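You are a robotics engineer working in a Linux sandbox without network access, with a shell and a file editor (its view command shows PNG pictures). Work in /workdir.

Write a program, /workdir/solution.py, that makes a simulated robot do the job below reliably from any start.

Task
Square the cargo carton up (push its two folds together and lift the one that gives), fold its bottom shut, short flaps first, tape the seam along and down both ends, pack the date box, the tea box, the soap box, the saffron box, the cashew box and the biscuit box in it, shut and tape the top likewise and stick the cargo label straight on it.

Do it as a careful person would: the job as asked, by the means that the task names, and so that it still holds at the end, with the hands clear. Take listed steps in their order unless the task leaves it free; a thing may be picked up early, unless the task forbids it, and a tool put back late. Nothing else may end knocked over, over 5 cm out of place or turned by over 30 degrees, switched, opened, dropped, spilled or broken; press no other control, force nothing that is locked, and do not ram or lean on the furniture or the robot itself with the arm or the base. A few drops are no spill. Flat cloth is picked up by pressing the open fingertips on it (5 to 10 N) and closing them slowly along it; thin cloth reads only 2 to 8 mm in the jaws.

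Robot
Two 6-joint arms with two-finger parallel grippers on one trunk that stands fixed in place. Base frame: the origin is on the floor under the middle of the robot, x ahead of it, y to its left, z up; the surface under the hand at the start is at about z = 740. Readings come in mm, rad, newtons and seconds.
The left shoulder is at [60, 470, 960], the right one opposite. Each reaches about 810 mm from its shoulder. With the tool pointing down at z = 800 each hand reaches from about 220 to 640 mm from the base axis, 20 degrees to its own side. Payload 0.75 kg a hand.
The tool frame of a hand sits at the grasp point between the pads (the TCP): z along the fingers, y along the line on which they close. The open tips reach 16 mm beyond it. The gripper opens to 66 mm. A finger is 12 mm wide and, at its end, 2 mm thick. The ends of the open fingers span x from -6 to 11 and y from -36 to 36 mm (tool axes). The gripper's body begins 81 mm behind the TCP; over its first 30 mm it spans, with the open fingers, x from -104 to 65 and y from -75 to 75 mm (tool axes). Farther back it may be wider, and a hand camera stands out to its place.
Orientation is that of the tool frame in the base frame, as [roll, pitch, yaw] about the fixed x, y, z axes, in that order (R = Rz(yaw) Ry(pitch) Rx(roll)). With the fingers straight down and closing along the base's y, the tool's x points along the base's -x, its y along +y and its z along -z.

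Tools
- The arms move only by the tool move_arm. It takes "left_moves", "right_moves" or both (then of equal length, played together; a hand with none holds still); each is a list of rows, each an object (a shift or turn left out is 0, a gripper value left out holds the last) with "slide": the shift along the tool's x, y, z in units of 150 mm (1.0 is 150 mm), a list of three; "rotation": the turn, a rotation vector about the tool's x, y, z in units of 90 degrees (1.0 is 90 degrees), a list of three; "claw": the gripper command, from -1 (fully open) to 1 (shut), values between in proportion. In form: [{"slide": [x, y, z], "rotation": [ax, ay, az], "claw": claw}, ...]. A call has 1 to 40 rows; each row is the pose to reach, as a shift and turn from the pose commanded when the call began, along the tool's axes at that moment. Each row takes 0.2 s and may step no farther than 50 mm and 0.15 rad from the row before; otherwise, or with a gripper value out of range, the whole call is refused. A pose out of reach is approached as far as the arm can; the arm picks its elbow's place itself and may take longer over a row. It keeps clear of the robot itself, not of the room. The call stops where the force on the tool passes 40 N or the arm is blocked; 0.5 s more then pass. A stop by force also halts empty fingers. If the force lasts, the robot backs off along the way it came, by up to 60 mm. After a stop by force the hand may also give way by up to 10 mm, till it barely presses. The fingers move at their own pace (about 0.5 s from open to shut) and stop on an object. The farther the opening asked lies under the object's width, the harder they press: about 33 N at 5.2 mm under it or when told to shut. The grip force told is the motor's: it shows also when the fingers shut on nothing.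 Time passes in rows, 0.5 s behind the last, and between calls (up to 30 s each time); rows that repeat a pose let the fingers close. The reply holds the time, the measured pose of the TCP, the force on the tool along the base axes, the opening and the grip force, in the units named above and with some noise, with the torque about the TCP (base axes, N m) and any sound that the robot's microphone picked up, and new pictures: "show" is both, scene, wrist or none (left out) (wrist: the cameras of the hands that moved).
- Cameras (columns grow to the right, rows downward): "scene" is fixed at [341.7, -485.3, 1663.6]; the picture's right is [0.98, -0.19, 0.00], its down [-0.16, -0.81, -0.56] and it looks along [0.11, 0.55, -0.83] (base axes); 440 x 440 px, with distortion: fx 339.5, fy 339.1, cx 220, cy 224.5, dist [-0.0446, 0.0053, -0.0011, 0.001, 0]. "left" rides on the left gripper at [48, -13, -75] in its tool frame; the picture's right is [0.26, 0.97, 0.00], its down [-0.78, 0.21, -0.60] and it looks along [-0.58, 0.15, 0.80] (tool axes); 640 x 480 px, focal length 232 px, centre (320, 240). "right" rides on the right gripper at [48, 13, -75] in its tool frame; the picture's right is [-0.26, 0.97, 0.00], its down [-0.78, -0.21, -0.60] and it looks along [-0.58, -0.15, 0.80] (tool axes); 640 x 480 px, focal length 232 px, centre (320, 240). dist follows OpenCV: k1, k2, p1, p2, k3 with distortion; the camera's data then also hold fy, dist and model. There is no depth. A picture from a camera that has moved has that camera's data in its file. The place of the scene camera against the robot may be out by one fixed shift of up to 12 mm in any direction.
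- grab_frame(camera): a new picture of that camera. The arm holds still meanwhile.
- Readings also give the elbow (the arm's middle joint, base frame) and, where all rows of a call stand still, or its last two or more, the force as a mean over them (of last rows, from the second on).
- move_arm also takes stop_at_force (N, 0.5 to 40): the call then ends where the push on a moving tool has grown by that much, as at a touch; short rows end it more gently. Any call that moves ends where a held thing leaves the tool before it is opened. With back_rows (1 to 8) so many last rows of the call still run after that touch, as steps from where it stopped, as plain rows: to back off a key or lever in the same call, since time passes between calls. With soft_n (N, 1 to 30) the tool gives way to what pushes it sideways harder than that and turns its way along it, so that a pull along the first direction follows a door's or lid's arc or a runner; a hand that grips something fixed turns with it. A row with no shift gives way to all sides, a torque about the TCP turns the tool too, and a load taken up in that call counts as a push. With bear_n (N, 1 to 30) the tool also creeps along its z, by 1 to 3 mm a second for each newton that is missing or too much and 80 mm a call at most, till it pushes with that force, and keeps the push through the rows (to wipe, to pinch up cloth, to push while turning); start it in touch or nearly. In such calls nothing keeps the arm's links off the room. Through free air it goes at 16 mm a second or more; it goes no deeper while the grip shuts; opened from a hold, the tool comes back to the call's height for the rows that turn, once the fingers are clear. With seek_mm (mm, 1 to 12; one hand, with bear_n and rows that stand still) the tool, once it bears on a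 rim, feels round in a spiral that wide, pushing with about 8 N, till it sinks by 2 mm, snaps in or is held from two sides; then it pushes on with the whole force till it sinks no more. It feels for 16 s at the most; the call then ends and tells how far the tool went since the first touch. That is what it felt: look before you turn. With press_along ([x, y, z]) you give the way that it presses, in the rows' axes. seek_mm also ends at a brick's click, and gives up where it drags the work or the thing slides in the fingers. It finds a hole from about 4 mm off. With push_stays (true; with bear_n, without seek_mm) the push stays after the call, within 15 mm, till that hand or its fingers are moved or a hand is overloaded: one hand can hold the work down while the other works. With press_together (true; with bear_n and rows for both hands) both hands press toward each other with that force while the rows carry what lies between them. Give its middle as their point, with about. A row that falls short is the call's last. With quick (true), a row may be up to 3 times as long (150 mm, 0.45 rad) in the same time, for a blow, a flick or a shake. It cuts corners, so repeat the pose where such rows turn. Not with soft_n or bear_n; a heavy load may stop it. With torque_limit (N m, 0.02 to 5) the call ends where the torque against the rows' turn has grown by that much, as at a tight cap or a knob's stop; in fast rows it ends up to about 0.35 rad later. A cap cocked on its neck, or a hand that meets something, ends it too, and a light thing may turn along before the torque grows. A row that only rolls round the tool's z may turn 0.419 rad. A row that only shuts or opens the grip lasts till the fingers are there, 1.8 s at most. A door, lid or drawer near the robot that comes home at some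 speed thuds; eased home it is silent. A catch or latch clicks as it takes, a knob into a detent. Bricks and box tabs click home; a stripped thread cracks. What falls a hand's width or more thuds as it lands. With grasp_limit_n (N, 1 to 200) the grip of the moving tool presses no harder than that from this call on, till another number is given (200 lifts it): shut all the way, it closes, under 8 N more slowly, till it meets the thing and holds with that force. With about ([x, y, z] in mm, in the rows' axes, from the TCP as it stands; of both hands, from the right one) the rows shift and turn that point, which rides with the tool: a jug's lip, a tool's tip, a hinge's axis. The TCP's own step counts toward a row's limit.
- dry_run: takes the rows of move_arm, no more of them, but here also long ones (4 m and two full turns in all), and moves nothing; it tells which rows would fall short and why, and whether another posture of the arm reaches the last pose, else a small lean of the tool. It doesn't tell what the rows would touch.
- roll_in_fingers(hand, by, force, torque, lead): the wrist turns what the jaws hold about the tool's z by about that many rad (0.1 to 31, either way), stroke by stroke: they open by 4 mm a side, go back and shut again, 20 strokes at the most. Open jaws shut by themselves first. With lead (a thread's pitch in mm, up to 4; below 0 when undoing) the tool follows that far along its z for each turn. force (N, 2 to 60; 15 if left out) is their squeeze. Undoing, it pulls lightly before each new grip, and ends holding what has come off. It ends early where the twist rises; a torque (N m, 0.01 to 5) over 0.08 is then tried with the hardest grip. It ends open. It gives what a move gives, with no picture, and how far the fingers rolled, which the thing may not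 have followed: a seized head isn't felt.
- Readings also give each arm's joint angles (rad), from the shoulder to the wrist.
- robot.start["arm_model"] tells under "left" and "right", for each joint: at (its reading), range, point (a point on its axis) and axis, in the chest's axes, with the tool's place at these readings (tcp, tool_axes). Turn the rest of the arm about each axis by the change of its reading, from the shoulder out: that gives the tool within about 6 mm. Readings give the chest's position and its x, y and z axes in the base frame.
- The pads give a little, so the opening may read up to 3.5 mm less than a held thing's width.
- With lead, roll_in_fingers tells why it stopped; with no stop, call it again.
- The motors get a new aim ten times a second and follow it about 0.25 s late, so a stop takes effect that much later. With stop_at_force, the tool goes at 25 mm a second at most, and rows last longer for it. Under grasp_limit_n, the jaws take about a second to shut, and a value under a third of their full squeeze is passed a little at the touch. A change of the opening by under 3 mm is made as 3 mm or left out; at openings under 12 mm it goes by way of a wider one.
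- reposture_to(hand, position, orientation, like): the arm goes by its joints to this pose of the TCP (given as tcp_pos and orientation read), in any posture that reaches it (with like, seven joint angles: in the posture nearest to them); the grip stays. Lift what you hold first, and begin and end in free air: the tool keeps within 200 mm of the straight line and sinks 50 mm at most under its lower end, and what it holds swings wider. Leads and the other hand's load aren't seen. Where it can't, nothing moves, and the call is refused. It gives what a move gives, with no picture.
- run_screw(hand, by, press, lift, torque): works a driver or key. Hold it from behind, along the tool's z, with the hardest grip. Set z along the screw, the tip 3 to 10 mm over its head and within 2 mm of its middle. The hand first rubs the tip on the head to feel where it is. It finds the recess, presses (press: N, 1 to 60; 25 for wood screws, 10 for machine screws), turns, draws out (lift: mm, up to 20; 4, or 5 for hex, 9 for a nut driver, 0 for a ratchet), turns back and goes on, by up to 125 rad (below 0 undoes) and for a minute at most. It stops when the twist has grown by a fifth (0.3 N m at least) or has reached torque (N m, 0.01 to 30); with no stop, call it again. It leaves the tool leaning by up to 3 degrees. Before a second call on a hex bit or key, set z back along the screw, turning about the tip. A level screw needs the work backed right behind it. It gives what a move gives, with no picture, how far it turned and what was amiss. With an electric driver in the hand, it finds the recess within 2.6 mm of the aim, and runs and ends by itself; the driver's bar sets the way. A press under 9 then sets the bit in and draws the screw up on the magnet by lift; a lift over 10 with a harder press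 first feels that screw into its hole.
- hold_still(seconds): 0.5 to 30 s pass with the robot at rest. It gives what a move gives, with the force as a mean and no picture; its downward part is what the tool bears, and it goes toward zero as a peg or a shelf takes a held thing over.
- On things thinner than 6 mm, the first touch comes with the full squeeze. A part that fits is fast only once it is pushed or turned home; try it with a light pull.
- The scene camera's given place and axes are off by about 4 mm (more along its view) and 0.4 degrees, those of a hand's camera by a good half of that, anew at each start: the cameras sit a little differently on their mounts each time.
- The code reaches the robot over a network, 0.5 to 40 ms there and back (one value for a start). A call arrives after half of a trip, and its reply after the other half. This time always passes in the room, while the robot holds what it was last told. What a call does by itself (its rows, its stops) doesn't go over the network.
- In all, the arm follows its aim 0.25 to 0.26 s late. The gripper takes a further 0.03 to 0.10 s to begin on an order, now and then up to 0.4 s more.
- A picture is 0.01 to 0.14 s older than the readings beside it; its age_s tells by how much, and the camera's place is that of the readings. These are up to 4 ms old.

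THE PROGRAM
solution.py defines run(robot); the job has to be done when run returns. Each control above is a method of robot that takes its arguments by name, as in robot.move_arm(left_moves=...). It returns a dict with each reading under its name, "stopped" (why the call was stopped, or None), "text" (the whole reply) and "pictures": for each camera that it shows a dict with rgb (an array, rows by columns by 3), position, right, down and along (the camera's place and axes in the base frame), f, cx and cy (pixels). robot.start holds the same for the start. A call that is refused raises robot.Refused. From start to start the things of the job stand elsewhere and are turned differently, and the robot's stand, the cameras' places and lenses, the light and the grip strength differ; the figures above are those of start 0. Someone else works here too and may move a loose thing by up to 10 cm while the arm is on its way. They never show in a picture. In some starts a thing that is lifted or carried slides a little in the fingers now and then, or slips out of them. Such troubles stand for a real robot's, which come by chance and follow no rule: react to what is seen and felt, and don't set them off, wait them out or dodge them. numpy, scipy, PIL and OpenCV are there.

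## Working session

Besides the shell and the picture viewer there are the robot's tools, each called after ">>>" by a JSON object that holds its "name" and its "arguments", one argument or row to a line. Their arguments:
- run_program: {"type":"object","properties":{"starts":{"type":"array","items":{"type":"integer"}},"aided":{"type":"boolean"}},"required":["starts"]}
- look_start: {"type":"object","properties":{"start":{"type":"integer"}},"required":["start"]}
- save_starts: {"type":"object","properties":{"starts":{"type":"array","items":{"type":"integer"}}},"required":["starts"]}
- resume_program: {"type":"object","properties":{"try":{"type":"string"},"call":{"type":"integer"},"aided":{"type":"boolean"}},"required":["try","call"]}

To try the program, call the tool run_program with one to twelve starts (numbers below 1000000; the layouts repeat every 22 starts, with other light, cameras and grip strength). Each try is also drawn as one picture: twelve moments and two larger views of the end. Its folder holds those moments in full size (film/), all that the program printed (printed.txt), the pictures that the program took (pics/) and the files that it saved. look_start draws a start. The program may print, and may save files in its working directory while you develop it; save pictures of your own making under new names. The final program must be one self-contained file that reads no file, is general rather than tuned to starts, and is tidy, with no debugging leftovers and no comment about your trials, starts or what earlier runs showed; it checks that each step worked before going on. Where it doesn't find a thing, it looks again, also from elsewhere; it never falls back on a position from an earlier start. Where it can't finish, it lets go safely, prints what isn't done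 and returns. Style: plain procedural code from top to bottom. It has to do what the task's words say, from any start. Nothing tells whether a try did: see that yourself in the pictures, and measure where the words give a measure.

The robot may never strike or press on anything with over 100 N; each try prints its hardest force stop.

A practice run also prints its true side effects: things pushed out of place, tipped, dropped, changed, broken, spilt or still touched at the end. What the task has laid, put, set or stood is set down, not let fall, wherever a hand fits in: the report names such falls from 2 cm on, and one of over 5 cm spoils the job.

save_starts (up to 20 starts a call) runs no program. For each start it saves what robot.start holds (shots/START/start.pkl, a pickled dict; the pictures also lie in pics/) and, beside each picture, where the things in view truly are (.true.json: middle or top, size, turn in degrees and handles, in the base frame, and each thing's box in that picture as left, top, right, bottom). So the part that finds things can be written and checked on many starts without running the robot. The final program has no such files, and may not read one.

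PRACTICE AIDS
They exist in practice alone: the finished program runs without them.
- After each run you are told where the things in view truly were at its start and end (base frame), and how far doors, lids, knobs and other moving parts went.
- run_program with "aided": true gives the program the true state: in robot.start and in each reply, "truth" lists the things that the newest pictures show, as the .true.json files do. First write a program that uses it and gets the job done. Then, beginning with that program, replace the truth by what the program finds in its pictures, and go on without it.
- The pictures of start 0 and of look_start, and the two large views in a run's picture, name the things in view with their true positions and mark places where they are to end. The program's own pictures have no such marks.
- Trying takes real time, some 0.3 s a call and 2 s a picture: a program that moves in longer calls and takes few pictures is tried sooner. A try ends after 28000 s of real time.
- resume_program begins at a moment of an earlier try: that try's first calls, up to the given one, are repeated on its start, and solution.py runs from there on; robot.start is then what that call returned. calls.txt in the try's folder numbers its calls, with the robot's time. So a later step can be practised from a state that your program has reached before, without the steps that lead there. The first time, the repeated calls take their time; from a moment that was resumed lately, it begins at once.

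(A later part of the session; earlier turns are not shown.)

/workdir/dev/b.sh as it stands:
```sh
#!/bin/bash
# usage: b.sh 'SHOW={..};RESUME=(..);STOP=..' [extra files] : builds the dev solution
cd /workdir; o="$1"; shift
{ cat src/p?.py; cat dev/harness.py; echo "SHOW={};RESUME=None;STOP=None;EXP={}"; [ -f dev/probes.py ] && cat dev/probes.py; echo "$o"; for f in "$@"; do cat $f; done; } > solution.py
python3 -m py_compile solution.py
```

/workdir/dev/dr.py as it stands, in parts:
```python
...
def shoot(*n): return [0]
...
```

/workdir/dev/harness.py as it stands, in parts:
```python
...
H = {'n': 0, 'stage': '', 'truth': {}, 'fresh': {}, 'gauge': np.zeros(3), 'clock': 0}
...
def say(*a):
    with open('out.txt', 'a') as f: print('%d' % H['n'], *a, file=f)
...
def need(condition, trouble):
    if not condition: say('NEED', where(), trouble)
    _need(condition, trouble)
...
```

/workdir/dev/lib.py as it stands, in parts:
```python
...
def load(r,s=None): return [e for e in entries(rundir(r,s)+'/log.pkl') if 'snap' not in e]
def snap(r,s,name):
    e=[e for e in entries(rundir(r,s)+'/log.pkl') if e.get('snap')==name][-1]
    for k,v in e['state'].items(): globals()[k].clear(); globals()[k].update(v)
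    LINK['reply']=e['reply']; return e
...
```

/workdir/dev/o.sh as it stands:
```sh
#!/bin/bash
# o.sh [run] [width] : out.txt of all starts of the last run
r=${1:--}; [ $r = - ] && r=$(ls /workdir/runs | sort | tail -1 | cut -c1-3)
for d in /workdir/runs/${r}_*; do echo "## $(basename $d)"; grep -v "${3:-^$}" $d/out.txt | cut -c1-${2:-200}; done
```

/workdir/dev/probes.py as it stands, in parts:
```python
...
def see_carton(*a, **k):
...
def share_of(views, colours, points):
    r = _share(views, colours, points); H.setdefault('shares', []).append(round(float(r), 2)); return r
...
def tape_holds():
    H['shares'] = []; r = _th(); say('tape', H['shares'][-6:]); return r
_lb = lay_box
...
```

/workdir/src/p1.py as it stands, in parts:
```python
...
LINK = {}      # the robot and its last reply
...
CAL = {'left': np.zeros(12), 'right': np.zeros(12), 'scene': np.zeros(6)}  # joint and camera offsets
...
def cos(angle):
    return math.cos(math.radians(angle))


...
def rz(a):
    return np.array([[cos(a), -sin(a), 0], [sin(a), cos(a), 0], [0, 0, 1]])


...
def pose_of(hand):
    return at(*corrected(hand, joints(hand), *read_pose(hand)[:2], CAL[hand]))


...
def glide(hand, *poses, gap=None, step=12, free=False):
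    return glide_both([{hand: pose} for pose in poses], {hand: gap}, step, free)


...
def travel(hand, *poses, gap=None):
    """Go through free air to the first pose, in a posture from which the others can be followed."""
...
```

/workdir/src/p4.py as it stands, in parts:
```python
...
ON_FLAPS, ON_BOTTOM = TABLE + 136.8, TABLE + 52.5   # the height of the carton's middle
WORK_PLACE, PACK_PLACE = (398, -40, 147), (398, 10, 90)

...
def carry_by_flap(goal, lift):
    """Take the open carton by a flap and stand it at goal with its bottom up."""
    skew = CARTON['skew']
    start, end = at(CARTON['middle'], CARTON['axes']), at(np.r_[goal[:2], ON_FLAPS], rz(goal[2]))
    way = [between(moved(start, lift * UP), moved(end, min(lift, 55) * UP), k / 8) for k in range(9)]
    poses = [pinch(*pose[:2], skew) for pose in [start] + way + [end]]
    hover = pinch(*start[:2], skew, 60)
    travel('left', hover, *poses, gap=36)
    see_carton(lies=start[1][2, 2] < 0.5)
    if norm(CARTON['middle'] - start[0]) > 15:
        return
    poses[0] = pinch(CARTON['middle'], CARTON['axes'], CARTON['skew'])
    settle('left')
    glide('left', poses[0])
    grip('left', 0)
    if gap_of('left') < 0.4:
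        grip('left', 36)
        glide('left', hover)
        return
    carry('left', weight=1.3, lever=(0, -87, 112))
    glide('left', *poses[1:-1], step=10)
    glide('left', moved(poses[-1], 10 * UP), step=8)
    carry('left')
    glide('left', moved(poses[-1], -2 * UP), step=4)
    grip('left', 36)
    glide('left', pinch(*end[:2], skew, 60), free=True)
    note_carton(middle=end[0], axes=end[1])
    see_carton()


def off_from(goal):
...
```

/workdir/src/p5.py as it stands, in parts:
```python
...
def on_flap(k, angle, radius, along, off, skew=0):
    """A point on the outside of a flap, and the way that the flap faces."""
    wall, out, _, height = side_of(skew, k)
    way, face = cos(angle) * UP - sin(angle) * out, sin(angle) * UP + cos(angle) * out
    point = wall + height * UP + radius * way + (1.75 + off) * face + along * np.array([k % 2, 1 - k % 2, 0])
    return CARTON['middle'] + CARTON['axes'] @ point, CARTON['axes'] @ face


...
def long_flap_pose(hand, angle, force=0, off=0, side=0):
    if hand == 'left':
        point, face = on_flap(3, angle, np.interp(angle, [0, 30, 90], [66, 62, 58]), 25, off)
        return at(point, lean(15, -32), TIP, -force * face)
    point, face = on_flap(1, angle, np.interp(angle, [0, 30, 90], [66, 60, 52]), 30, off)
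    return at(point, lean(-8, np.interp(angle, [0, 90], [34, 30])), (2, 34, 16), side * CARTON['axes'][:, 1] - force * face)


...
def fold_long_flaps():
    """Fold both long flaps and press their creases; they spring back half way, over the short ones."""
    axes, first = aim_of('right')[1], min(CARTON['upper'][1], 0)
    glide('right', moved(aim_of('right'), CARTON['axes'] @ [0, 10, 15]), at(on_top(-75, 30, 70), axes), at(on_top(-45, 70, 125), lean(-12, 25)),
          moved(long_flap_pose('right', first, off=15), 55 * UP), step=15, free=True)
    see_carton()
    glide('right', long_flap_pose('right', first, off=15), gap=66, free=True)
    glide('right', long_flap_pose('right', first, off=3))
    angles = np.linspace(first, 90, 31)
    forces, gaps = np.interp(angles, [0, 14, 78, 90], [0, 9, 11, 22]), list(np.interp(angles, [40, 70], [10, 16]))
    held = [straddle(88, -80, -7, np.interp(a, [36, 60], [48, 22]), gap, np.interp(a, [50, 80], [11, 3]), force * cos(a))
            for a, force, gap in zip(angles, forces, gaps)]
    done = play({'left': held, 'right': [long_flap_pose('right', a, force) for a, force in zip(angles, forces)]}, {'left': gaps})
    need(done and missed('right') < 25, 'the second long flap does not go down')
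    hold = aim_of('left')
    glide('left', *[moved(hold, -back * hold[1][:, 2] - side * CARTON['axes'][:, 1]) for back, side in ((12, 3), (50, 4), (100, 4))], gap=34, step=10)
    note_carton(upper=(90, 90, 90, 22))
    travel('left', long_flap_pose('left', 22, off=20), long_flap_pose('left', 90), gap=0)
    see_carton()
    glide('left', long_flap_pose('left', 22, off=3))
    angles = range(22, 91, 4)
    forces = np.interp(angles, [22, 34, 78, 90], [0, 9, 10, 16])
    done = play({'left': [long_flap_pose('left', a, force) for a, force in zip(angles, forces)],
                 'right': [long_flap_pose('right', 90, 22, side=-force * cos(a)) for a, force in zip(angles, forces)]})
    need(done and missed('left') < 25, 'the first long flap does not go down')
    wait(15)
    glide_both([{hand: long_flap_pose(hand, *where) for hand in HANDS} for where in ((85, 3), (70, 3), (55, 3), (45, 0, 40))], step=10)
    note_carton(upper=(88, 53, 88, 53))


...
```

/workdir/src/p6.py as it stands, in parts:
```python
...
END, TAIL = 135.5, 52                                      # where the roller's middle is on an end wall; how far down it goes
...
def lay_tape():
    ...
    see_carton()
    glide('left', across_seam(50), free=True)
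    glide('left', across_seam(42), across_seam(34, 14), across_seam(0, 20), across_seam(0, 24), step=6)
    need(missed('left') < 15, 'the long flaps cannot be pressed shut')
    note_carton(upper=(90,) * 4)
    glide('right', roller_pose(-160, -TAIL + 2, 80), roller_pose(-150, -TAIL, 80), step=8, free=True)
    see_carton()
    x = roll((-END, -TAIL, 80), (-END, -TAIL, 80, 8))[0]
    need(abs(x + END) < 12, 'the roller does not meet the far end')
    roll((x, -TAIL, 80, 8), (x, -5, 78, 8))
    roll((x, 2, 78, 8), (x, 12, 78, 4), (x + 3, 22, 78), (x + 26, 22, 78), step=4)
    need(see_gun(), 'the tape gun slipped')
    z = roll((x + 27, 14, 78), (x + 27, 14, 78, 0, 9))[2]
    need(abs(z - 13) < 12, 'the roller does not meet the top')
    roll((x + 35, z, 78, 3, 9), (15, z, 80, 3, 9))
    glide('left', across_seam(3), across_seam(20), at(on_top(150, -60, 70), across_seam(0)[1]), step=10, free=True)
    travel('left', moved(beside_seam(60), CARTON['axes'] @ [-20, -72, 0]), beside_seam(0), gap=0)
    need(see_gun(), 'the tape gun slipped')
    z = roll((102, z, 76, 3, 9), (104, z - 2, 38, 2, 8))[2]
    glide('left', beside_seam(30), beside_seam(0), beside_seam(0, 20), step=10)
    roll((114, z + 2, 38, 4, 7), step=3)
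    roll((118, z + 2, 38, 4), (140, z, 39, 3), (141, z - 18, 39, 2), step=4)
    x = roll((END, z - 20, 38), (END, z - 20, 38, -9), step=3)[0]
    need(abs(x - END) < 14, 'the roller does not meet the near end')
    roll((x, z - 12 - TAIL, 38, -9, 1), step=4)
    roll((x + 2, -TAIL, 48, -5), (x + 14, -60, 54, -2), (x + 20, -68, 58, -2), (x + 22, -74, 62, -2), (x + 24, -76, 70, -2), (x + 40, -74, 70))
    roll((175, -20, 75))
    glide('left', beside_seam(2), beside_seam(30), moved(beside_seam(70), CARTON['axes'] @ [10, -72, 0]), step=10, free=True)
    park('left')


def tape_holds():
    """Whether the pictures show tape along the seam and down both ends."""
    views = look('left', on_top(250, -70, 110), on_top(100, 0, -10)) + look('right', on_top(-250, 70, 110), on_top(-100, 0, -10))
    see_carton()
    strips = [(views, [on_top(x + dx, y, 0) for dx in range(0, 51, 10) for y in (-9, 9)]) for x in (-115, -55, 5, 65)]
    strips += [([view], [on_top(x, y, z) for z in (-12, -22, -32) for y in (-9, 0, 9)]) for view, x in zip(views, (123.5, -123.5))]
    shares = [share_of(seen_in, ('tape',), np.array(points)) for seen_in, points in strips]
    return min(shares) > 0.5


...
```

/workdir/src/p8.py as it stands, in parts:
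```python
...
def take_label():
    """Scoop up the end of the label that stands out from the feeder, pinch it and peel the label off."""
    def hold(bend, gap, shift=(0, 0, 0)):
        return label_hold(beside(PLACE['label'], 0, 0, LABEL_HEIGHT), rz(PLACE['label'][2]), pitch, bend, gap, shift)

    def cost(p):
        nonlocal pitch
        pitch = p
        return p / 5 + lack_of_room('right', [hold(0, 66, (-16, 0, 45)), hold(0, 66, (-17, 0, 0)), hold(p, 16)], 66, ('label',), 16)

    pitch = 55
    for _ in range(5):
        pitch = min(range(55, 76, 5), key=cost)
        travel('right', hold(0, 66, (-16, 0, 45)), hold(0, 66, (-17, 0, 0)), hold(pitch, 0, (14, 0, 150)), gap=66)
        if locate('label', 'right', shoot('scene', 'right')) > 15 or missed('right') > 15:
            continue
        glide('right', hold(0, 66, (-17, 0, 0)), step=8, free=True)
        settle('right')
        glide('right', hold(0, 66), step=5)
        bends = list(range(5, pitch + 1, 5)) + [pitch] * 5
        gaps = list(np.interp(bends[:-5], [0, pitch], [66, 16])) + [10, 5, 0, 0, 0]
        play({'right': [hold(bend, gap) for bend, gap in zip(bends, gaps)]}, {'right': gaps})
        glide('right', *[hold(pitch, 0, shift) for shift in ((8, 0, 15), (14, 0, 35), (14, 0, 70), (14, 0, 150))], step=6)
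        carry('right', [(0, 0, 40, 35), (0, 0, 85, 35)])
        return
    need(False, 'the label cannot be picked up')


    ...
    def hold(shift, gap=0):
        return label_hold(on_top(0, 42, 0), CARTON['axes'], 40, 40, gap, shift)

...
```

```bash
cd /workdir; cat dev/lib.py dev/dr.py dev/drstubs.py; dev/o.sh 083 220 | head -150
```

```text
import pickle,glob,json,time,sys,os
for _f in sorted(glob.glob('/workdir/src/p*.py')): exec(compile(open(_f).read(),_f,'exec'))
from PIL import Image, ImageDraw
np.set_printoptions(precision=1,suppress=True,linewidth=200)
def entries(path):
    with open(path,'rb') as f:
        while True:
            try: yield pickle.load(f)
            except EOFError: return
def rundir(r,s=None):
    if r=='-': r=sorted(glob.glob('/workdir/runs/*'))[-1].split('/')[-1][:3]
    return glob.glob('/workdir/runs/%s_start%s'%(r,'*' if s is None else s))[0]
def starts(r): return sorted(int(d.split('start')[1]) for d in glob.glob('/workdir/runs/%s_start*'%rundir(r).split('/')[-1][:3]))
def load(r,s=None): return [e for e in entries(rundir(r,s)+'/log.pkl') if 'snap' not in e]
def snap(r,s,name):
    e=[e for e in entries(rundir(r,s)+'/log.pkl') if e.get('snap')==name][-1]
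    for k,v in e['state'].items(): globals()[k].clear(); globals()[k].update(v)
    LINK['reply']=e['reply']; return e
def views_of(L,cams=None):
    V=[]
    for e in L:
        LINK['reply']=e
        for n,p in e['cams'].items():
            if cams and n not in cams: continue
            rgb=cv2.imdecode(p['rgb'],1); V.append(view_of(n,dict(p,rgb=rgb))); V[-1].update(n=e['n'],rgb=rgb)
    return V
def truths(L):
    T={}
    for e in L: T.update({t['name']:t for t in e.get('truth',[])})
    return T
def draw(v,blocks=(),masks=None):
    im=v['rgb'].copy()
    if masks:
        a,b=masks(v); im=(im*0.5+np.stack([a*127,b*0,b*127],-1)).astype(np.uint8)
    if len(blocks):
        for u in outline_pixels(v,camera(v),blocks,4)[1]:
            if abs(u).max()<3000: cv2.circle(im,(int(u[0]*16),int(u[1]*16)),12,(255,255,0),-1,cv2.LINE_AA,4)
    cv2.putText(im,'%d %s'%(v['n'],v['name']),(5,22),0,0.7,(255,255,255),2); return im
def sheet(ims,cols=3,w=480,out='/workdir/v.png'):
    h=w*3//4; W=Image.new('RGB',(w*cols,h*((len(ims)+cols-1)//cols)))
    for k,i in enumerate(ims):
        i=Image.fromarray(i); i.thumbnail((w,h)) if max(i.size[0]/w,i.size[1]/h)>1 else None; W.paste(i,(k%cols*w,k//cols*h))
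    W.save(out)
# kinematic dry run: python3 dev/dr.py layouts [-v stage]
import sys,traceback; exec(open('/workdir/dev/lib.py').read())
LAY=pickle.load(open('/workdir/dev/layouts.pkl','rb')); V=sys.argv[sys.argv.index('-v')+1].split(',') if '-v' in sys.argv else []
CAL0={k:v*0 for k,v in CAL.items()}; D={}
def motor_pose(hand,q,pose): ARM[hand].update(q=q,aim=pose[:3],asked=q); return forward(hand,q)
def anchor(hand): pass
def gap_of(h): return max(D['gap'][h],D.get('held',2))
def setr():
    for h in HANDS:
        p,R,_=forward(h,ARM[h]['q']); LINK['reply'].update({h+'_tcp_pos':p,h+'_orientation':Rotation.from_matrix(R).as_euler('xyz'),h+'_joint angles':np.radians(np.insert(ARM[h]['q'],2,0))})
def play(paths,gaps=None,free=False,**o):
    n=len(next(iter(paths.values()))); gaps={h:g if isinstance(g,list) else [g]*n for h,g in {**dict.fromkeys(paths),**(gaps or {})}.items()}
    runs={h:follow(h,ARM[h]['q'],p) for h,p in paths.items()}; st=[f for f in traceback.extract_stack() if '/src/' in f.filename and f.name not in('glide','glide_both','grip')]
    tag='/'.join(f.name for f in st[-2:])+':%d'%st[-1].lineno
    need(all(r is not None for r in runs.values()),'out of reach %s %s'%(tag,[h for h in runs if runs[h] is None])); W={}
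    for i in range(n):
        for h in paths:
            if np.abs(runs[h][i]-ARM[h]['q']).max()>26: W[h[0]+' jump']=min(W.get(h[0]+' jump',0),-np.abs(runs[h][i]-ARM[h]['q']).max())
            ARM[h].update(q=runs[h][i],aim=paths[h][i][:3])
            if gaps[h][i] is not None: D['gap'][h]=gaps[h][i]
        B={h:balls_of(h,ARM[h]['q'],D['gap'][h]) for h in HANDS}
        def put(k,v,lim):
            if v<lim: W[k]=min(W.get(k,99),v)
        put('arms',(np.linalg.norm(B['left'][0][:,None]-B['right'][0],axis=2)-B['left'][1][:,None]-B['right'][1]).min(),8)
        for h in paths:
            P,r=B[h]; body=np.r_[0:11,len(r)-8:len(r)]; put(h[0]+' beam',(distances(P,BEAM)-r).min(),13)
            if len(paths[h][i])<4: put(h[0]+' strain',-strain(runs[h][i][None]),-4)
            for k,bl in ROOM.items():
                d=distances(P,bl)-r
                if k!='carton' or 'open_tube' not in tag: put(h[0]+' '+k,(d[body] if k in('carton','table',D.get('target')) and len(paths[h][i])<4 else d).min(),6)
    D['rows']+=n+3; setr(); W={k:v for k,v in W.items() if 'unseen' not in k and not ('carton' in k and len(paths[list(paths)[0]][0])<4 and any(x in tag for x in ('flaps','lay_box','turn_over','slide_c'))) and not (k=='r gun' and 'take_gun' in tag)}
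    if W: D['warn'].setdefault(tag,{}).update({k:min(v,D['warn'].get(tag,{}).get(k,99)) for k,v in W.items()})
    if D['stage'] in V: print('  ',tag,n,*['%s %s %s'%(h[0],aim_of(h)[0].round(),ARM[h]['q'].round().astype(int)) for h in paths],{k:round(v) for k,v in W.items()})
    return True
def wait(t): D['rows']+=5*t
def shoot(*n): return [0]
def calibrate():
    for h in HANDS[::-1]: park(h)
    note_place('carton',D['lay']['flat'])
def find(views,blocks,*a):
    n=[k for k in THINGS if THINGS[k][0] is blocks][0]; return 0.9,np.array(PLACE.get(n,D['lay'].get(n)),float)
def see_carton(lies=False):
    if lies: note_carton(**dict(zip(('middle','axes','skew'),lying(*PLACE['carton'],CARTON['skew']))))
def agreement(*a): return 0.9
exec(open('/workdir/dev/drstubs.py').read())
for s in (range(20) if sys.argv[1]=='all' else eval('['+sys.argv[1]+']')):
    for g in (ARM,ROOM,PLACE,CARTON,GUN): g.clear()
    st=pickle.load(open('/workdir/shots/%d/start.pkl'%s,'rb')); LINK['reply']=dict(st,stopped=None,text=''); D.update(lay=LAY[s],gap={h:66 for h in HANDS},rows=0,warn={},info=[]); t0=time.time()
    try:
        for name,step in STEPS:
            D['stage']=name; step()
            if '-to' in sys.argv and name==sys.argv[sys.argv.index('-to')+1]: break
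    except RuntimeError as e: D['info'].append('FAIL %s: %s'%(D['stage'],e))
    print(s,'%ds cpu %d'%(D['rows']/5,time.time()-t0),*D['info'],'|','; '.join('%s %s'%(t.split('/')[-1] if 'travel' not in t else t,','.join('%s %d'%x for x in w.items())) for t,w in D['warn'].items()))
_drag=drag
def drag(name,goal,*a):
    D['info'].append('drag %s %s->%s'%(name,PLACE[name].round(),goal.round())); D['target']=name; _drag(name,goal,*a)
_mr=make_room
def make_room():
    _mr(); D['info'].append('cost %.0f'%squaring_cost(PLACE['carton']))
def see_gun():
    own=HANGING; handle=own@[-38,0,6]; GUN.update(roller=handle+own@ROLLER,axes=own)
    carry('right', [(*(handle + own @ ball[:3]), ball[3]) for ball in GUN_BALLS], 4.0, handle + own @ [100, 10, 0], GUN['roller']); return True
_th=tape_holds
def share_of(*a): return 1
def view_of(*a): return 0
_tg=take_gun
def take_gun(): D['target']='gun'; D['held']=20; _tg()
_pg=put_gun_down
def put_gun_down(): _pg(); D['held']=2
_tb=take_box
def take_box(n):
    D['target']=n; D['held']=BOXES[n][1]; c=best_grasp(n,PLACE[n])
    if c[0]>12: D['info'].append('%s %.0f/%d'%(n,c[0],c[2]))
    _tb(n)
_lb=lay_box
def lay_box(n): r=_lb(n); D['held']=2; return r
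_tl=take_label
def take_label(): D['target']='label'; _tl()
_fp=free_place
def free_place(*a):
    r=_fp(*a)
    if norm(r-a)>0: D['info'].append('free %s'%(r-a)[:2])
    return r
## 083_start0
0 == survey 0 s
38 gauge [-7.3  1.   0. ]
48 == square 102 s
48 drag carton [434.3 106.   17. ] [460.  90.  12.]
60 locate carton [455.9  90.   13.5] off 4 err [ 21.6 -16.   -3.5] calls 0
65 see open_tube [476.9  10.5 744.9] 104 skew 89 [0 0 0 0] moved 4 err [-0.7  2.1 -0.2] -0.3 true wall [2.0] tilt 0 
83 see open_tube [474.6  14.  828.4] 104 skew -2 [0 0 0 0] moved 84 err [ 0.2 -0.6 -0.2] 0.0 true wall [92.2] tilt 0 
83 == stand 179 s
88 see carry_by_flap [474.1  13.2 828.4] 103 skew -2 [0 0 0 0] moved 1 err [-0.4 -1.3 -0.2] -0.6 true wall [92.2] tilt 0 
98 see carry_by_flap [393.1 -29.5 876.8] 148 skew 5 [ 2 -2  5  1] moved 12 err [-1.4  3.   0.8] 0.5 true wall [86.1] tilt 90 
98 == shut1 207 s
103 see fold_short_flaps [393.1 -32.5 876.8] 147 skew 4 [ 0  0  5 -1] moved 3 err [-0.2 -0.9  0.8] 0.2 true wall [86.1] tilt 90 
111 see trap_short_flaps [395.8 -33.2 876.8] 145 skew 0 [50 -1 95 -2] moved 3 err [-1.7 -3.   0.8] -0.8 true wall [87.7] tilt 90 lb58 rb111
120 see fold_long_flaps [399.  -31.7 876.8] 147 skew 3 [ 90  -6 101  41] moved 4 err [2.3 1.7 0.8] 1.3 true wall [87.7] tilt 90 lb97 bb38
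128 see fold_long_flaps [401.1 -29.5 876.8] 151 skew 2 [89 93 94 24] moved 3 err [0.2 4.7 0.8] 0.6 true wall [88.1] tilt 90 fb90 lb90 bb20 ft4 rb90
135 see shut_flaps [402.  -30.2 876.8] 151 skew 2 [91 55 87 55] moved 1 err [-0.9  1.1  0.8] 0.8 true wall [88.1] tilt 90 fb53 lb89 bb53 rb89
135 == tape1 304 s
135 drag gun [ 746.6 -478.4   92.3] [ 622.4 -421.7   72.3]
144 locate gun [ 641.4 -430.8   80. ] off 22 err [-3.   2.2  0. ] calls 0
153 gun [-0.5  1.4 -1.2 -1.3  1.3  5.1] score 0.64 gap 22 [2.2 2.9 2.7]
156 gun [ 0.1  0.4 -1.1 -1.   1.3  5.2] score 0.61 gap 22 [ 6.3 -5.   5.4]
159 see lay_tape [401.3 -30.6 876.8] 151 skew 3 [90 60 87 55] moved 1 err [-1.8  0.7  0.8] 1.3 true wall [88.1] tilt 90 fb53 lb89 bb53 rb89
165 see lay_tape [398.6 -34.5 876.8] 150 skew 2 [90 90 87 84] moved 5 err [-2.8 -0.9  0.8] -1.5 true wall [87.7] tilt 90 fb90 lb90 bb90 ft3 rb90
166 roll [-136  -52   80    8] [-129    2  -53] F [-5 -2 -4] rip 
167 roll [-129   -5   78    8] [-122   -5    2] F [-3  4 -4] riprip 
168 roll [-103   22   78] [-104    0   21] F [-2 -7 -1]  
169 gun [ 0.5  0.3 -1.3 -0.2  2.   6.1] score 0.64 gap 22 [ 5.9 -4.8  5.1]
170 roll [-102   14   78    0    9] [-99   2   9] F [0 0 5]  
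171 roll [15  9 80  3  9] [21  2  8] F [-1 -3  6] ripriprip 
174 gun [ 0.4  0.3 -1.2 -0.2  1.7  5.9] score 0.65 gap 22 [ 6.2 -5.3  3.6]
175 roll [104   7  38   2   8] [107   2   6] F [-3  4  0] ripripriprip 
177 roll [114   8  38   4   7] [123   2   5] F [-4  4 -1]  
178 roll [141 -12  39   2] [149   0 -13] F [ 2 -3 -3]  
179 roll [136 -14  38  -9] [120   4 -15] F [ 7 -2 -6] rip 
179 NEED tape_seam/lay_tape/need:1740 the roller does not meet the near end
179 == end 407 s, cpu 34
## 083_start1
0 == survey 0 s
38 gauge [ 3.5 -3.1  0. ]
48 == square 101 s
48 drag carton [426.5 123.1  -8.7] [460. 130.  12.]
60 locate carton [449.4 130.8  11. ] off 11 err [22.9  7.8 20. ] calls 0
60 drag carton [449.4 130.8  11. ] [460. 130.  12.]
65 locate carton [450.4 132.8  10.9] off 2 err [24.   9.8 19.9] calls 0
72 locate carton [455.6 130.   12.4] off 4 err [29.2  7.  21.4] calls 0
77 see open_tube [475.6  48.7 744.8] 103 skew 89 [0 0 0 0] moved 3 err [ 1.1 -0.5 -0.2] -0.0 true wall [2.0] tilt 0 
95 see open_tube [484.8  19.5 828.4] 103 skew -2 [0 0 0 0] moved 89 err [ 1.1 -2.1 -0.2] -0.4 true wall [92.2] tilt 0 
95 == stand 191 s
100 see carry_by_flap [485.3  18.6 828.4] 103 skew -3 [0 0 0 0] moved 1 err [ 2.  -4.3 -0.2] -0.2 true wall [92.2] tilt 0 
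112 see carry_by_flap [390.4 -30.4 876.8] 147 skew 5 [ 1 -3  0  1] moved 12 err [2.5 1.4 0.8] 0.3 true wall [86.0] tilt 90 
112 == shut1 224 s
117 see fold_short_flaps [387.7 -33.2 876.8] 147 skew 4 [ 1  0  3 -1] moved 4 err [ 0.5 -1.9  0.8] 0.4 true wall [86.0] tilt 90 
125 see trap_short_flaps [389.2 -29.1 876.8] 146 skew 2 [50 -3 94 -1] moved 4 err [ 1.3  0.3 -0.2] 0.2 true wall [87.7] tilt 90 rb111 lb57
132 see fold_long_flaps [387.4 -35.7 876.8] 147 skew 3 [86 -2 91 38] moved 7 err [-1.6 -3.6  0.8] 0.9 true wall [87.7] tilt 90 bb37 rb111 lb90
141 see fold_long_flaps [393.9 -33.1 876.8] 150 skew 2 [89 95 92 23] moved 7 err [2.2 4.4 0.8] -1.2 true wall [87.8] tilt 90 bb19 rb90 fb90 lb90
148 see shut_flaps [395.3 -34.  876.8] 150 skew 2 [88 56 89 56] moved 2 err [ 1.2 -0.8  0.8] 0.2 true wall [88.0] tilt 90 bb53 rb89 fb53 lb89
148 == tape1 313 s
156 !! tape_seam/take_gun:1345 stopped in row 5 (right hand): the held thing left the tool; the commanded pose is now the measured one 
157 gun [-0.1  3.  -0.1 13.8 -0.  -3.1] score 0.79 gap 0 [ 11.2  14.5 102.4]
163 locate gun [ 605.8 -461.1   63.6] off 15 err [ 2.4  0.8 -0.4] calls 0
172 gun [-0.2 -4.5 -1.1 -1.6  0.7  9.8] score 0.72 gap 22 [ 4.  -1.4 -1.1]
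175 gun [ 0.1 -4.6 -0.9 -1.5  0.2 10.1] score 0.63 gap 22 [ 8.3 -0.6  4.8]
178 see lay_tape [394.  -35.9 876.8] 150 skew 2 [89 58 85 53] moved 2 err [-0.  -2.8  0.8] 0.1 true wall [88.0] tilt 90 bb53 rb89 fb53 lb89
184 see lay_tape [392.1 -39.5 876.8] 150 skew 2 [91 87 87 81] moved 4 err [-1.  -3.3  0.8] -0.5 true wall [87.7] tilt 90 bb90 rb90 fb90 lb90
185 roll [-136  -52   80    8] [-129    1  -52] F [-7 -6 -2] rip 
186 roll [-129   -5   78    8] [-122   -4   -1] F [-2  3 -4] riprip 
187 roll [-103   22   78] [-103    1   22] F [-3 -7 -2]  
188 gun [ 0.5 -4.5 -1.3 -0.9  0.4 10.8] score 0.63 gap 22 [ 8.5 -0.8  4.7]
189 roll [-102   14   78    0    9] [-99   6   7] F [1 3 1]  
190 roll [15  7 80  3  9] [21  3  7] F [-1 -4  5] ripriprip 
193 gun [ 0.5 -4.8 -1.1 -1.   0.4 10.8] score 0.66 gap 22 [ 8.5 -1.9  4.2]
194 roll [104   5  38   2   8] [106   3   4] F [-3  4  0] ripripripriprip 
196 roll [114   6  38   4   7] [123   4   4] F [-4  5 -2]  
197 roll [141 -14  39   2] [151   2 -14] F [ 5 -6 -3]  
198 roll [136 -16  38  -9] [123   5 -14] F [ 7 -3 -5] rip 
199 roll [123 -60  38  -9   1] [118   5 -61] F [11 -6 -3] rip 
200 !! tape_seam/lay_tape:1421 None heard: snap
200 roll [163 -74  70] [167   1 -72] F [-1  4 -4]  SNAP
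201 roll [175 -20  75] [176   2 -17] F [-1  4 -5]  
217 see tape_holds [393.9 -31.9 876.8] 150 skew 0 [91 92 88 90] moved 8 err [ 1.4 -0.7  0.8] -1.1 true wall [87.8] tilt 90 bb90 rb90 fb90 lb90
217 tape [0.37, 0.56, 0.88, 0.77, 0.91, 0.85]
226 gun [-0.2 -4.5 -1.2 -1.7  0.8 10.1] score 0.71 gap 22 [ 5.1 -1.7 -1. ]
229 gun [ 0.3 -6.3 -1.  -2.8  0.3 14.2] score 0.62 gap 22 [ 8.5 -0.5  3.9]
232 see lay_tape [394.  -34.  876.8] 151 skew 3 [90 98 87 81] moved 2 err [-0.4 -1.6  0.8] -0.3 true wall [87.8] tilt 90 bb90 rb90 fb90 lb90
238 see lay_tape [392.1 -43.  876.8] 150 skew 2 [88 88 87 81] moved 9 err [-1.5 -3.6  0.8] -0.7 true wall [87.8] tilt 90 bb90 rb90 fb90 lb90
239 roll [-136  -52   80    8] [-130    3  -54] F [-6 -5 -2] rip 
240 roll [-130   -5   78    8] [-121   -3    0] F [-2  5 -6] riprip 
241 roll [-104   22   78] [-104    1   21] F [-2 -7 -1]  
242 gun [ 0.9 -6.5 -1.  -2.   0.5 14.9] score 0.65 gap 22 [ 9.4 -0.6  4.3]
243 roll [-103   14   78    0    9] [-101    5    7] F [ 0 -1  4]  
244 roll [15  7 80  3  9] [19  4  7] F [-1 -2  5] ripriprip 
247 gun [ 0.8 -6.5 -0.9 -2.1  0.3 15.1] score 0.67 gap 22 [ 8.9 -1.5  4.2]
248 roll [104   5  38   2   8] [106   4   4] F [-1  1  2] ripripripriprip 
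250 roll [114   6  38   4   7] [126   4   3] F [-4  4 -2]  
251 roll [141 -14  39   2] [151   2 -17] F [ 5 -7 -3]  
252 roll [136 -16  38  -9] [121   7 -14] F [ 4  0 -5]  
252 NEED tape_seam/lay_tape/need:1740 the roller does not meet the near end
252 == end 544 s, cpu 44
## 083_start18
0 == survey 0 s
38 gauge [ 5.8 -0.3  0. ]
51 locate cashew [613.9 309.2  98.4] off inf err [ 0.7  1.9 -0.6] calls 3
51 == square 108 s
51 drag carton [377.2 102.3   3.4] [480. 130.   0.]
63 locate carton [474.1 125.8   1.1] off 7 err [96.9 23.5 -2.9] calls 0
68 see open_tube [477.6  41.6 745.2] 91 skew 89 [0 0 0 0] moved 2 err [ 2.2  0.2 -0.2] -0.2 true wall [2.0] tilt 0 
86 see open_tube [477.7  20.8 828.5] 91 skew -2 [0 0 0 0] moved 86 err [-0.4  4.7 -0.2] -0.3 true wall [92.1] tilt 0 
86 == stand 185 s
91 see carry_by_flap [478.8  16.9 828.4] 90 skew -3 [0 0 0 0] moved 4 err [ 0.6 -1.4 -0.2] -1.0 true wall [92.1] tilt 0 
101 see carry_by_flap [393.6 -32.7 876.8] 148 skew 7 [2 1 4 1] moved 9 err [-0.8  2.2  0.8] 0.8 true wall [84.6] tilt 90 
101 == shut1 220 s
106 see fold_short_flaps [394.5 -34.  876.8] 148 skew 6 [2 1 1 0] moved 2 err [0.5 0.6 0.8] 0.6 true wall [84.6] tilt 90 
114 see trap_short_flaps [397.4 -35.  876.8] 146 skew 2 [50  0 97 -2] moved 3 err [ 0.9 -0.4 -0.2] 0.0 true wall [87.8] tilt 90 lb57 rb111
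121 see fold_long_flaps [397.6 -33.9 876.8] 147 skew 4 [89 -3 89 41] moved 1 err [-0.1  4.7  0.8] 0.5 true wall [87.6] tilt 90 bb38 lb105 rb111
130 see fold_long_flaps [396.6 -33.3 876.8] 149 skew 2 [90 93 88 19] moved 1 err [-1.8  3.7  0.8] 0.3 true wall [87.8] tilt 90 bb20 fb90 lb90 rb90
137 see shut_flaps [394.7 -31.3 876.8] 149 skew -1 [86 55 91 55] moved 3 err [-1.5  1.6  0.8] -0.5 true wall [87.8] tilt 90 bb53 fb53 lb89 rb89
137 == tape1 309 s
146 gun [-0.6 -3.4 -1.2 -0.9  1.4  3.8] score 0.70 gap 22 [1.8 1.2 2.1]
149 gun [-0.3 -3.9 -1.1 -0.9  1.8  3.7] score 0.68 gap 22 [ 5.4 -1.6  4. ]
152 see lay_tape [399.9 -34.8 876.8] 150 skew 0 [81 55 91 52] moved 6 err [ 3.2 -1.6  0.8] 0.6 true wall [87.8] tilt 90 bb53 fb53 lb89 rb89
158 see lay_tape [397.7 -37.  876.8] 149 skew 3 [ 86  91  91 109] moved 3 err [-0.1  2.2  0.8] 0.4 true wall [87.7] tilt 90 bb90 fb90 lb90 rb90
159 roll [-136  -52   80    8] [-129    1  -52] F [-5 -3 -3] rip 
160 roll [-129   -5   78    8] [-125   -2   -2] F [-2  5 -6] rip 
161 roll [-103   22   78] [-104    1   24] F [-3 -8  0] rip 
162 gun [ 0.1 -3.7 -1.3 -0.6  2.1  5. ] score 0.71 gap 22 [ 5.3 -2.   2.4]
163 roll [-102   14   78    0    9] [-99   4  10] F [ 0 -3  7]  
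164 roll [15 10 80  3  9] [22  3 10] F [ 0 -5  5] ripriprip 
167 gun [-0.  -4.  -1.1 -0.5  1.9  5. ] score 0.71 gap 22 [ 5.6 -2.5  2.7]
168 roll [104   8  38   2   8] [107   4   5] F [-4  5 -2] ripripripriprip 
170 roll [114   7  38   4   7] [124   5   5] F [-5  5 -2]  
171 roll [141 -13  39   2] [152   3 -13] F [ 7 -6 -2]  
172 roll [136 -15  38  -9] [122   5 -11] F [ 7 -4 -6] rip 
173 roll [122 -59  38  -9   1] [121   4 -59] F [12 -6 -3] rip 
174 !! tape_seam/lay_tape:1421 None heard: snap
174 roll [162 -74  70] [167   0 -68] F [-2  6 -4]  SNAP
175 roll [175 -20  75] [176   1 -15] F [-1  4 -6]  
192 see tape_holds [400.6 -34.9 876.8] 149 skew 2 [ 88  92  89 108] moved 4 err [ 1.3 -0.1  0.8] -0.1 true wall [87.8] tilt 90 bb90 fb90 lb90 rb90
192 tape [0.39, 0.56, 0.93, 0.87, 0.91, 0.78]
201 gun [-0.7 -3.  -1.3 -1.   1.4  3.8] score 0.69 gap 22 [1.4 1.4 2. ]
204 gun [-0.2 -4.  -1.3 -0.4  1.7  4.2] score 0.69 gap 22 [ 4.8 -1.7  4.1]
207 see lay_tape [398.3 -34.1 876.8] 150 skew 4 [ 90  85  91 109] moved 2 err [-2.3  1.6  0.8] 0.7 true wall [87.8] tilt 90 bb90 fb90 lb90 rb90
213 see lay_tape [397.1 -41.7 876.8] 150 skew 3 [88 89 92 92] moved 8 err [-0.6  1.4  0.8] 1.3 true wall [87.8] tilt 90 bb90 fb90 lb90 rb90
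214 roll [-136  -52   80    8] [-130    1  -52] F [-7 -6 -2] rip 
215 roll [-130   -5   78    8] [-125   -2   -1] F [-4  4 -3] riprip 
216 roll [-104   22   78] [-107    1   22] F [-2 -8 -1]  
217 gun [-0.1 -3.6 -1.4 -0.4  2.2  5. ] score 0.70 gap 22 [ 4.8 -2.   3.2]
218 roll [-103   14   78    0    9] [-102    1   10] F [0 0 6]  
219 roll [15 10 80  3  9] [21  2 10] F [-2 -5  6] ripriprip 
222 gun [ 0.  -3.7 -1.1 -0.3  1.6  5.2] score 0.72 gap 22 [ 5.7 -1.8  2.1]
```

```bash
cd /workdir; cat runs/083_start8/out.txt | tail -12 | cut -c1-220; python3 dev/v.py 083 8 100 125; ls runs/083_start8; cat dev/steps.py | sed -n 1,174p | grep -n "def " 
```

```text
60 locate carton [456.4 115.9  10.1] off 7 err [-2.2 -1.   0.1] calls 0
65 see open_tube [473.1  33.9 745.7] 100 skew 89 [0 0 0 0] moved 3 err [ 0.1  0.6 -0.2] -0.2 true wall [2.0] tilt 0 
83 see open_tube [478.2  20.  828.4] 100 skew -3 [0 0 0 0] moved 84 err [ 0.2  0.3 -0.2] 0.0 true wall [92.1] tilt 0 
83 == stand 180 s
88 see carry_by_flap [478.8  18.1 828.4] 100 skew -3 [0 0 0 0] moved 2 err [ 1.1 -2.8 -0.2] -0.3 true wall [92.1] tilt 0 
98 see carry_by_flap [387.3 -33.1 876.8] 148 skew 3 [ 0  1  3 -1] moved 13 err [-0.3 -1.   0.8] 1.2 true wall [85.9] tilt 90 
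98 == shut1 208 s
103 see fold_short_flaps [388.4 -34.  876.8] 148 skew 5 [ 0  1  0 -1] moved 1 err [-1.3 -0.3  0.8] 0.6 true wall [85.9] tilt 90 
111 see trap_short_flaps [390.2 -32.2 876.8] 146 skew 2 [49 -2 95 -2] moved 3 err [-0.7  1.2 -0.2] -0.5 true wall [87.8] tilt 90 lb58 rb111
118 see fold_long_flaps [391.2 -31.7 876.8] 147 skew 3 [91 -4 90 41] moved 1 err [-0.3  4.2  0.8] -0.3 true wall [87.7] tilt 90 bb37 lb97 rb111
121 NEED shut_flaps/fold_long_flaps/need:1740 the second long flap does not go down
121 == end 260 s, cpu 25
100 travel:461 R(-1 -0 -0) F(-5 -3 -2) g36 C=(333 -103 876) y-33 t90 w=86
104 fold_short_flaps:1218 L(-1 -1 0) F(0 0 1) g36 R(-0 1 1) F(6 4 1) g36
105 fold_short_flaps:1221 L(-0 1 -1) F(-2 4 -2) g36 R(1 -1 -0) F(6 3 1) g36
106 fold_short_flaps:1224 L(0 2 -6) F(2 -2 6) g0 R(-1 -1 -6) F(-2 2 5) g0 C=(336 -104 876) y-33 t90 rb=111 lb=112 w=88 fb=-2 bb=-2
107 trap_short_flaps:1232 L(-0 1 -3) F(0 1 -2) g44 C=(336 -104 877) y-33 t90 lb=58
108 travel:461 L(0 -0 1) F(-0 -1 0) g44
112 trap_short_flaps:1236 L(1 -0 1) F(-0 -0 2) g44
113 trap_short_flaps:1237 L(1 2 -4) F(3 -2 7) g44 C=(336 -104 876) y-33 t90 lb=113
114 trap_short_flaps:1241 L(0 0 4) F(-2 6 16) g10 C=(336 -105 876) y-33 t90 lb=97 bb=36 fb=-1
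115 fold_long_flaps:1248 R(2 -1 -0) F(3 2 1) g0 C=(336 -106 876) y-33 t90 bb=37 bt=-3
119 fold_long_flaps:1251 R(-1 0 1) F(-1 0 1) g66 lb=96
120 fold_long_flaps:1252 R(0 0 -0) F(-3 -2 0) g66 fb=1 rb=96
121 fold_long_flaps:1257 L(3 3 1) F(1 2 3) g16 R(4 7 32) F(-3 -4 39) g64 C=(355 -101 876) y-27 t90 fb=56 lb=95 bb=19 rb=88
calls.txt
film
film.png
log.pkl
out.txt
pics
printed.txt
solution.py
1:def lean(a, b, roll=0.):
5:def local(x, y, z): return BOX['c'] + BOX['R'] @ [x, y, 52.5 + z]
6:def truth_box(end='bottom'):
15:def see():
19:def fold_gap(th): return float(np.interp(th, [45, 85], [36, 0]))
20:def near_tip(th, F=0., off=0.):
23:def far_tip(th, F=0., off=0.):
26:def straddle(x, y, z, lam, w, F=0., side=0.): return at(local(x, y, z), lean(42, lam, 180), [2, w / 2, 16], BOX['R'] @ [0, side, -F])
27:def right_long(ps, F=0., off=0., side=0.):
30:def left_long(ps, F=0., off=0.):
33:def wait(t):
35:def close_flaps():
46:def close_long():
63:def close_rest():
72:def gun_grasp(H, yaw):
74:def pick_gun(H, yaw):
80:def hold_both(z, F=0.): return at(local(88, 0, z), lean(35, 0, 180), [4, 0, 16], [0, 0, -F])
81:def side_press(z, F=0.): return at(local(10, -58, z), lean(15, -32), [2, 0, 16], [0, 0, -F])
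82:def roller():
84:def tape():
108:def put_gun(H, yaw):
113:def vee(h, c, u, al, pitch, F=0., back=0.):
116:def flip(c1, t1):
118:    def both_at(z, al, b, F=0., back=0.):
124:    def pit(al): k = math.cos(math.radians(al)); return {'left': 0, 'right': (45 if k > 0 else 25) * k * abs(k)}
136:def box_block(n, c, yaw): return (np.array([c[0], c[1], TABLE + SIZES[n][2] / 2]), rz(yaw), np.array(SIZES[n]) / 2)
137:def box_grasp(n, c, yaw, lam, e, be=0.):
140:def pack(n, c, yaw):
155:    def spot(y, z, k=1.): return BOX['c'] * [1, 1, 0] + BOX['R'] @ [x + e, s * y, z], BOX['R'] @ rx(s * k * r) @ ry(math.radians(lam)) @ FLIP
161:def shift(c1, t1, diag):
163:    def both_at(k, z, F=0., back=0.):
```

```bash
cd /workdir; cat > dev/t6.py <<'E'
exec(open('/workdir/dev/lib.py').read())
for s,ns in ((8,(120,121)),(0,(122,123)),(1,(134,135,136)),(18,(123,124,125))):
    L=load('083',s); G=snap('083',s,'shut1')['H']['gauge']; T={}
    for e in L:
        T.update({t['name']:t for t in e.get('truth',[])})
        if e['n'] in ns:
            CAL.update(e['cal']); LINK['reply']=e; t=T['cargo carton']; A=rz(t['yaw']+180); m=np.array(t['centre'])-G-A@[0,86.75,0]
            p,R,_=pose_of('right'); g=e['right_finger_gap']
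            print(s,e['n'],e['tag'].split('/')[-1],'inner',(p+R@[2,g/2+1,16]-m)@A,'outer',(p+R@[2,-g/2-1,16]-m)@A,'z',R[:,2]@A*57.3,'F',np.array(e['right_wrist_force'])@A,'mid',m,t['yaw'],T['cargo carton front bottom flap']['now'] if 'cargo carton front bottom flap' in T else '')
E
python3 dev/t6.py
```

```text
8 120 fold_long_flaps:1252 inner [ 28.5  90.6 117.2] outer [ 28.8 146.5  79.3] z [  7.9 -31.9 -47. ] F [0.9 3.4 0.1] mid [387.8 -33.3 876. ] -33.0 0.8
8 121 fold_long_flaps:1257 inner [36.9 35.1 87.9] outer [43.2 88.8 51. ] z [  4.4 -32.7 -46.8] F [ 0.6  4.7 38.6] mid [399.  -23.7 876. ] -27.0 56.5
0 122 fold_long_flaps:1252 inner [ 23.6  90.5 117.7] outer [ 22.4 146.4  79.8] z [  8.7 -31.7 -47. ] F [ 0.1  2.5 -0.4] mid [394.8 -32.1 876. ] -34.0 -0.2
0 123 fold_long_flaps:1257 inner [30.2 32.9 51.9] outer [32.9 91.8 18. ] z [  6.6 -28.6 -49.2] F [-1.7 -1.9 19.6] mid [398.7 -32.9 876. ] -30.0 90.3
1 134 fold_long_flaps:1252 inner [ 23.   99.8 115.6] outer [ 22.5 156.2  77.9] z [  8.3 -31.4 -47.2] F [-0.4  3.1 -0.9] mid [386. -30. 876.] -34.0 -1.5
1 135 fold_long_flaps:1257 inner [30.6 34.  53.2] outer [33.8 92.9 19.1] z [  6.3 -28.8 -49.1] F [-2.7 -2.1 19.2] mid [388.8 -35.8 876. ] -30.0 90.3
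1 136 fold_long_flaps:1260 inner [29.8 33.5 53.2] outer [33.8 92.2 18.9] z [  5.7 -29.  -49.1] F [-2.2 -0.9 21.8] mid [387.5 -35.1 876. ] -29.0 90.3
18 123 fold_long_flaps:1252 inner [ 26.8  89.5 116.5] outer [ 26.4 145.9  79. ] z [  8.4 -31.3 -47.2] F [0.4 4.5 0.1] mid [393.7 -35.7 876. ] -34.0 1.0
18 124 fold_long_flaps:1257 inner [29.5 32.3 51.7] outer [32.  91.5 18.1] z [  6.9 -28.3 -49.3] F [-1.7 -3.6 18. ] mid [395.9 -35.3 876. ] -31.0 90.3
18 125 fold_long_flaps:1260 inner [29.4 32.5 51.7] outer [31.9 91.7 18.1] z [  6.9 -28.3 -49.3] F [-1.6 -1.  19.9] mid [395.9 -35.3 876. ] -31.0 90.3
```

```bash
cd /workdir; python3 - <<'E'
import re
def sub(f,a,b):
    s=open(f).read(); assert s.count(a)==1,(f,a,s.count(a)); open(f,'w').write(s.replace(a,b))
sub('src/p6.py',"need(abs(x - END) < 14, 'the roller does not meet the near end')","need(abs(x - 124) < 16, 'the roller does not meet the near end')")
sub('src/p6.py',"need(abs(x + END) < 12, 'the roller does not meet the far end')","need(abs(x + 130) < 16, 'the roller does not meet the far end')")
sub('src/p6.py',"""    see_carton()
    strips = [(views,""","""    see_carton()
    views += shoot('scene')
    strips = [(views,""")
sub('src/p6.py',"""    shares = [share_of(seen_in, ('tape',), np.array(points)) for seen_in, points in strips]
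    return min(shares) > 0.5""","""    return min(max(share_of([view], ('tape',), np.array(points)) for view in seen_in) for seen_in, points in strips) > 0.5""")
sub('src/p5.py',"on_flap(1, angle, np.interp(angle, [0, 30, 90], [66, 60, 52]), 30, off)","on_flap(1, angle, np.interp(angle, [0, 30, 90], [58, 54, 51]), 30, off)")
sub('src/p5.py',"np.interp(angles, [0, 14, 78, 90], [0, 9, 11, 22])","np.interp(angles, [0, 14, 78, 90], [0, 10, 11.5, 22])")
sub('src/p4.py',"(398, -40, 147), (398, 10, 90)","(399, -40, 146), (398, 10, 90)")
sub('src/p8.py',"""        travel('right', hold(0, 66, (-16, 0, 45)), hold(0, 66, (-17, 0, 0)),""","""        travel('right', hold(0, 66, (-16, 0, 45)), hold(0, 66, (-8 - 14 * cos(pitch), 0, 0)),""")
sub('src/p8.py',"""glide('right', hold(0, 66, (-17, 0, 0)), step=8""","""glide('right', hold(0, 66, (-8 - 14 * cos(pitch), 0, 0)), step=8""")
sub('dev/probes.py',"say('tape', H['shares'][-6:])","say('tape', r, H['shares'][-14:])")
E
python3 dev/dr.py 0,5,8,14 | cut -c1-400; dev/b.sh "SHOW={'turn_over':'scene','slide_carton':'scene','stick_label':'scene'}"
```

```text
0 884s cpu 15 drag carton [427. 107.  17.]->[460.  90.  12.] cost 4 drag gun [ 741. -480.   92.]->[ 617. -463.   72.] soap 15/-20 drag gun [ 617. -463.   72.]->[ 741. -480.   92.] | slide_carton:61 r strain -8; slide_carton:62 r strain -9; slide_carton:63 r strain -8; slide_carton:64 r strain -5; stick_label:53 arms 6
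5 903s cpu 19 drag carton [391. 111.  11.]->[460. 130.  12.] cost 3 drag gun [ 712. -451.   82.]->[ 628. -446.   62.] drag gun [ 628. -446.   62.]->[ 712. -451.   82.] | slide_carton:61 r strain -8; slide_carton:62 r strain -9; slide_carton:63 r strain -8; slide_carton:64 r strain -5; stick_label:53 arms 6
8 856s cpu 14 drag carton [470. 135.   0.]->[520. 110.   0.] cost 7 | table_under:83 r label 3; slide_carton:61 r strain -8; slide_carton:62 r strain -9; slide_carton:63 r strain -8; slide_carton:64 r strain -5; stick_label:53 arms 6
14 851s cpu 16 drag carton [513. 170.   1.]->[520. 130. -12.] cost 2 | slide_carton:61 r strain -8; slide_carton:62 r strain -9; slide_carton:63 r strain -8; slide_carton:64 r strain -5; stick_label:53 arms 6
```

```bash
cd /workdir; python3 dev/dr.py 14 -v slide,flip -to slide | cut -c1-260
```

```text
   turn_over/travel:461 23 l [307. 141. 886.] [ 45  18 148 -20 -61  17] {}
   turn_over/travel:461 11 r [ 490. -219.  890.] [14 39 75 44 82 64] {}
   turn_over:35 4 l [316. 123. 851.] [ 46  28 143 -18 -66  15] r [ 481. -201.  855.] [16 42 78 46 76 62] {}
   turn_over:36 4 l [331.  94. 851.] [ 48  29 136 -17 -61  16] r [ 466. -172.  855.] [20 41 79 47 74 63] {}
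   turn_over:37 10 l [337.  83. 851.] [ 49  30 134 -16 -59  17] r [ 461. -161.  855.] [22 41 80 48 72 64] {}
   turn_over:39 6 l [337.  83. 876.] [ 49  25 134 -17 -55  18] r [ 461. -161.  880.] [22 38 79 47 75 67] {}
   turn_over:40 54 l [330. 131. 930.] [  43   21  144  -18  -76 -163] r [ 464. -110.  941.] [  22   44   67   64   87 -112] {}
   turn_over:41 11 l [331. 129. 854.] [  46   14  136  -30  -24 -149] r [ 463. -108.  856.] [  24   49   69   57   78 -116] {}
   turn_over:42 6 l [331. 129. 833.] [  46   18  136  -26  -28 -154] r [ 463. -108.  835.] [  24   51   69   57   77 -118] {}
   turn_over:43 18 l [302. 182. 869.] [  42    4  147  -35  -26 -147] r [ 493. -161.  871.] [  18   49   66   54   84 -116] {}
   slide_carton/travel:461 40 l [495. 186. 870.] [  14   50   67 -123  -88   60] {}
   slide_carton/travel:461 18 r [ 303. -161.  874.] [ 48   3 135  47  11 -57] {}
   close_up/slide_carton:61 4 l [486. 168. 830.] [  16   54   68 -122  -84   56] r [ 313. -144.  834.] [ 49  13 132  89   7 -99] {'r strain': -9}
   close_up/slide_carton:62 4 l [470. 139. 830.] [  20   53   71 -120  -81   57] r [ 329. -115.  834.] [ 50  17 125  65   7 -74] {'r strain': -9}
   close_up/slide_carton:63 9 l [464. 129. 830.] [  21   52   71 -119  -80   57] r [ 335. -104.  834.] [ 50  18 122  57   7 -65] {'r strain': -9}
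   close_up/slide_carton:64 20 l [337.  81. 830.] [ 50  26 130 -19 -37   9] r [ 458. -157.  834.] [  25   40   80   40   67 -111] {'r strain': -6}
   close_up/slide_carton:65 18 l [310. 135. 875.] [ 47  11 142 -25 -35  13] r [ 486. -210.  879.] [  18   37   77   37   76 -111] {}
14 558s cpu 13 drag carton [513. 170.   1.]->[520. 130. -12.] cost 2 | slide_carton:61 r strain -8; slide_carton:62 r strain -9; slide_carton:63 r strain -8; slide_carton:64 r strain -5
```

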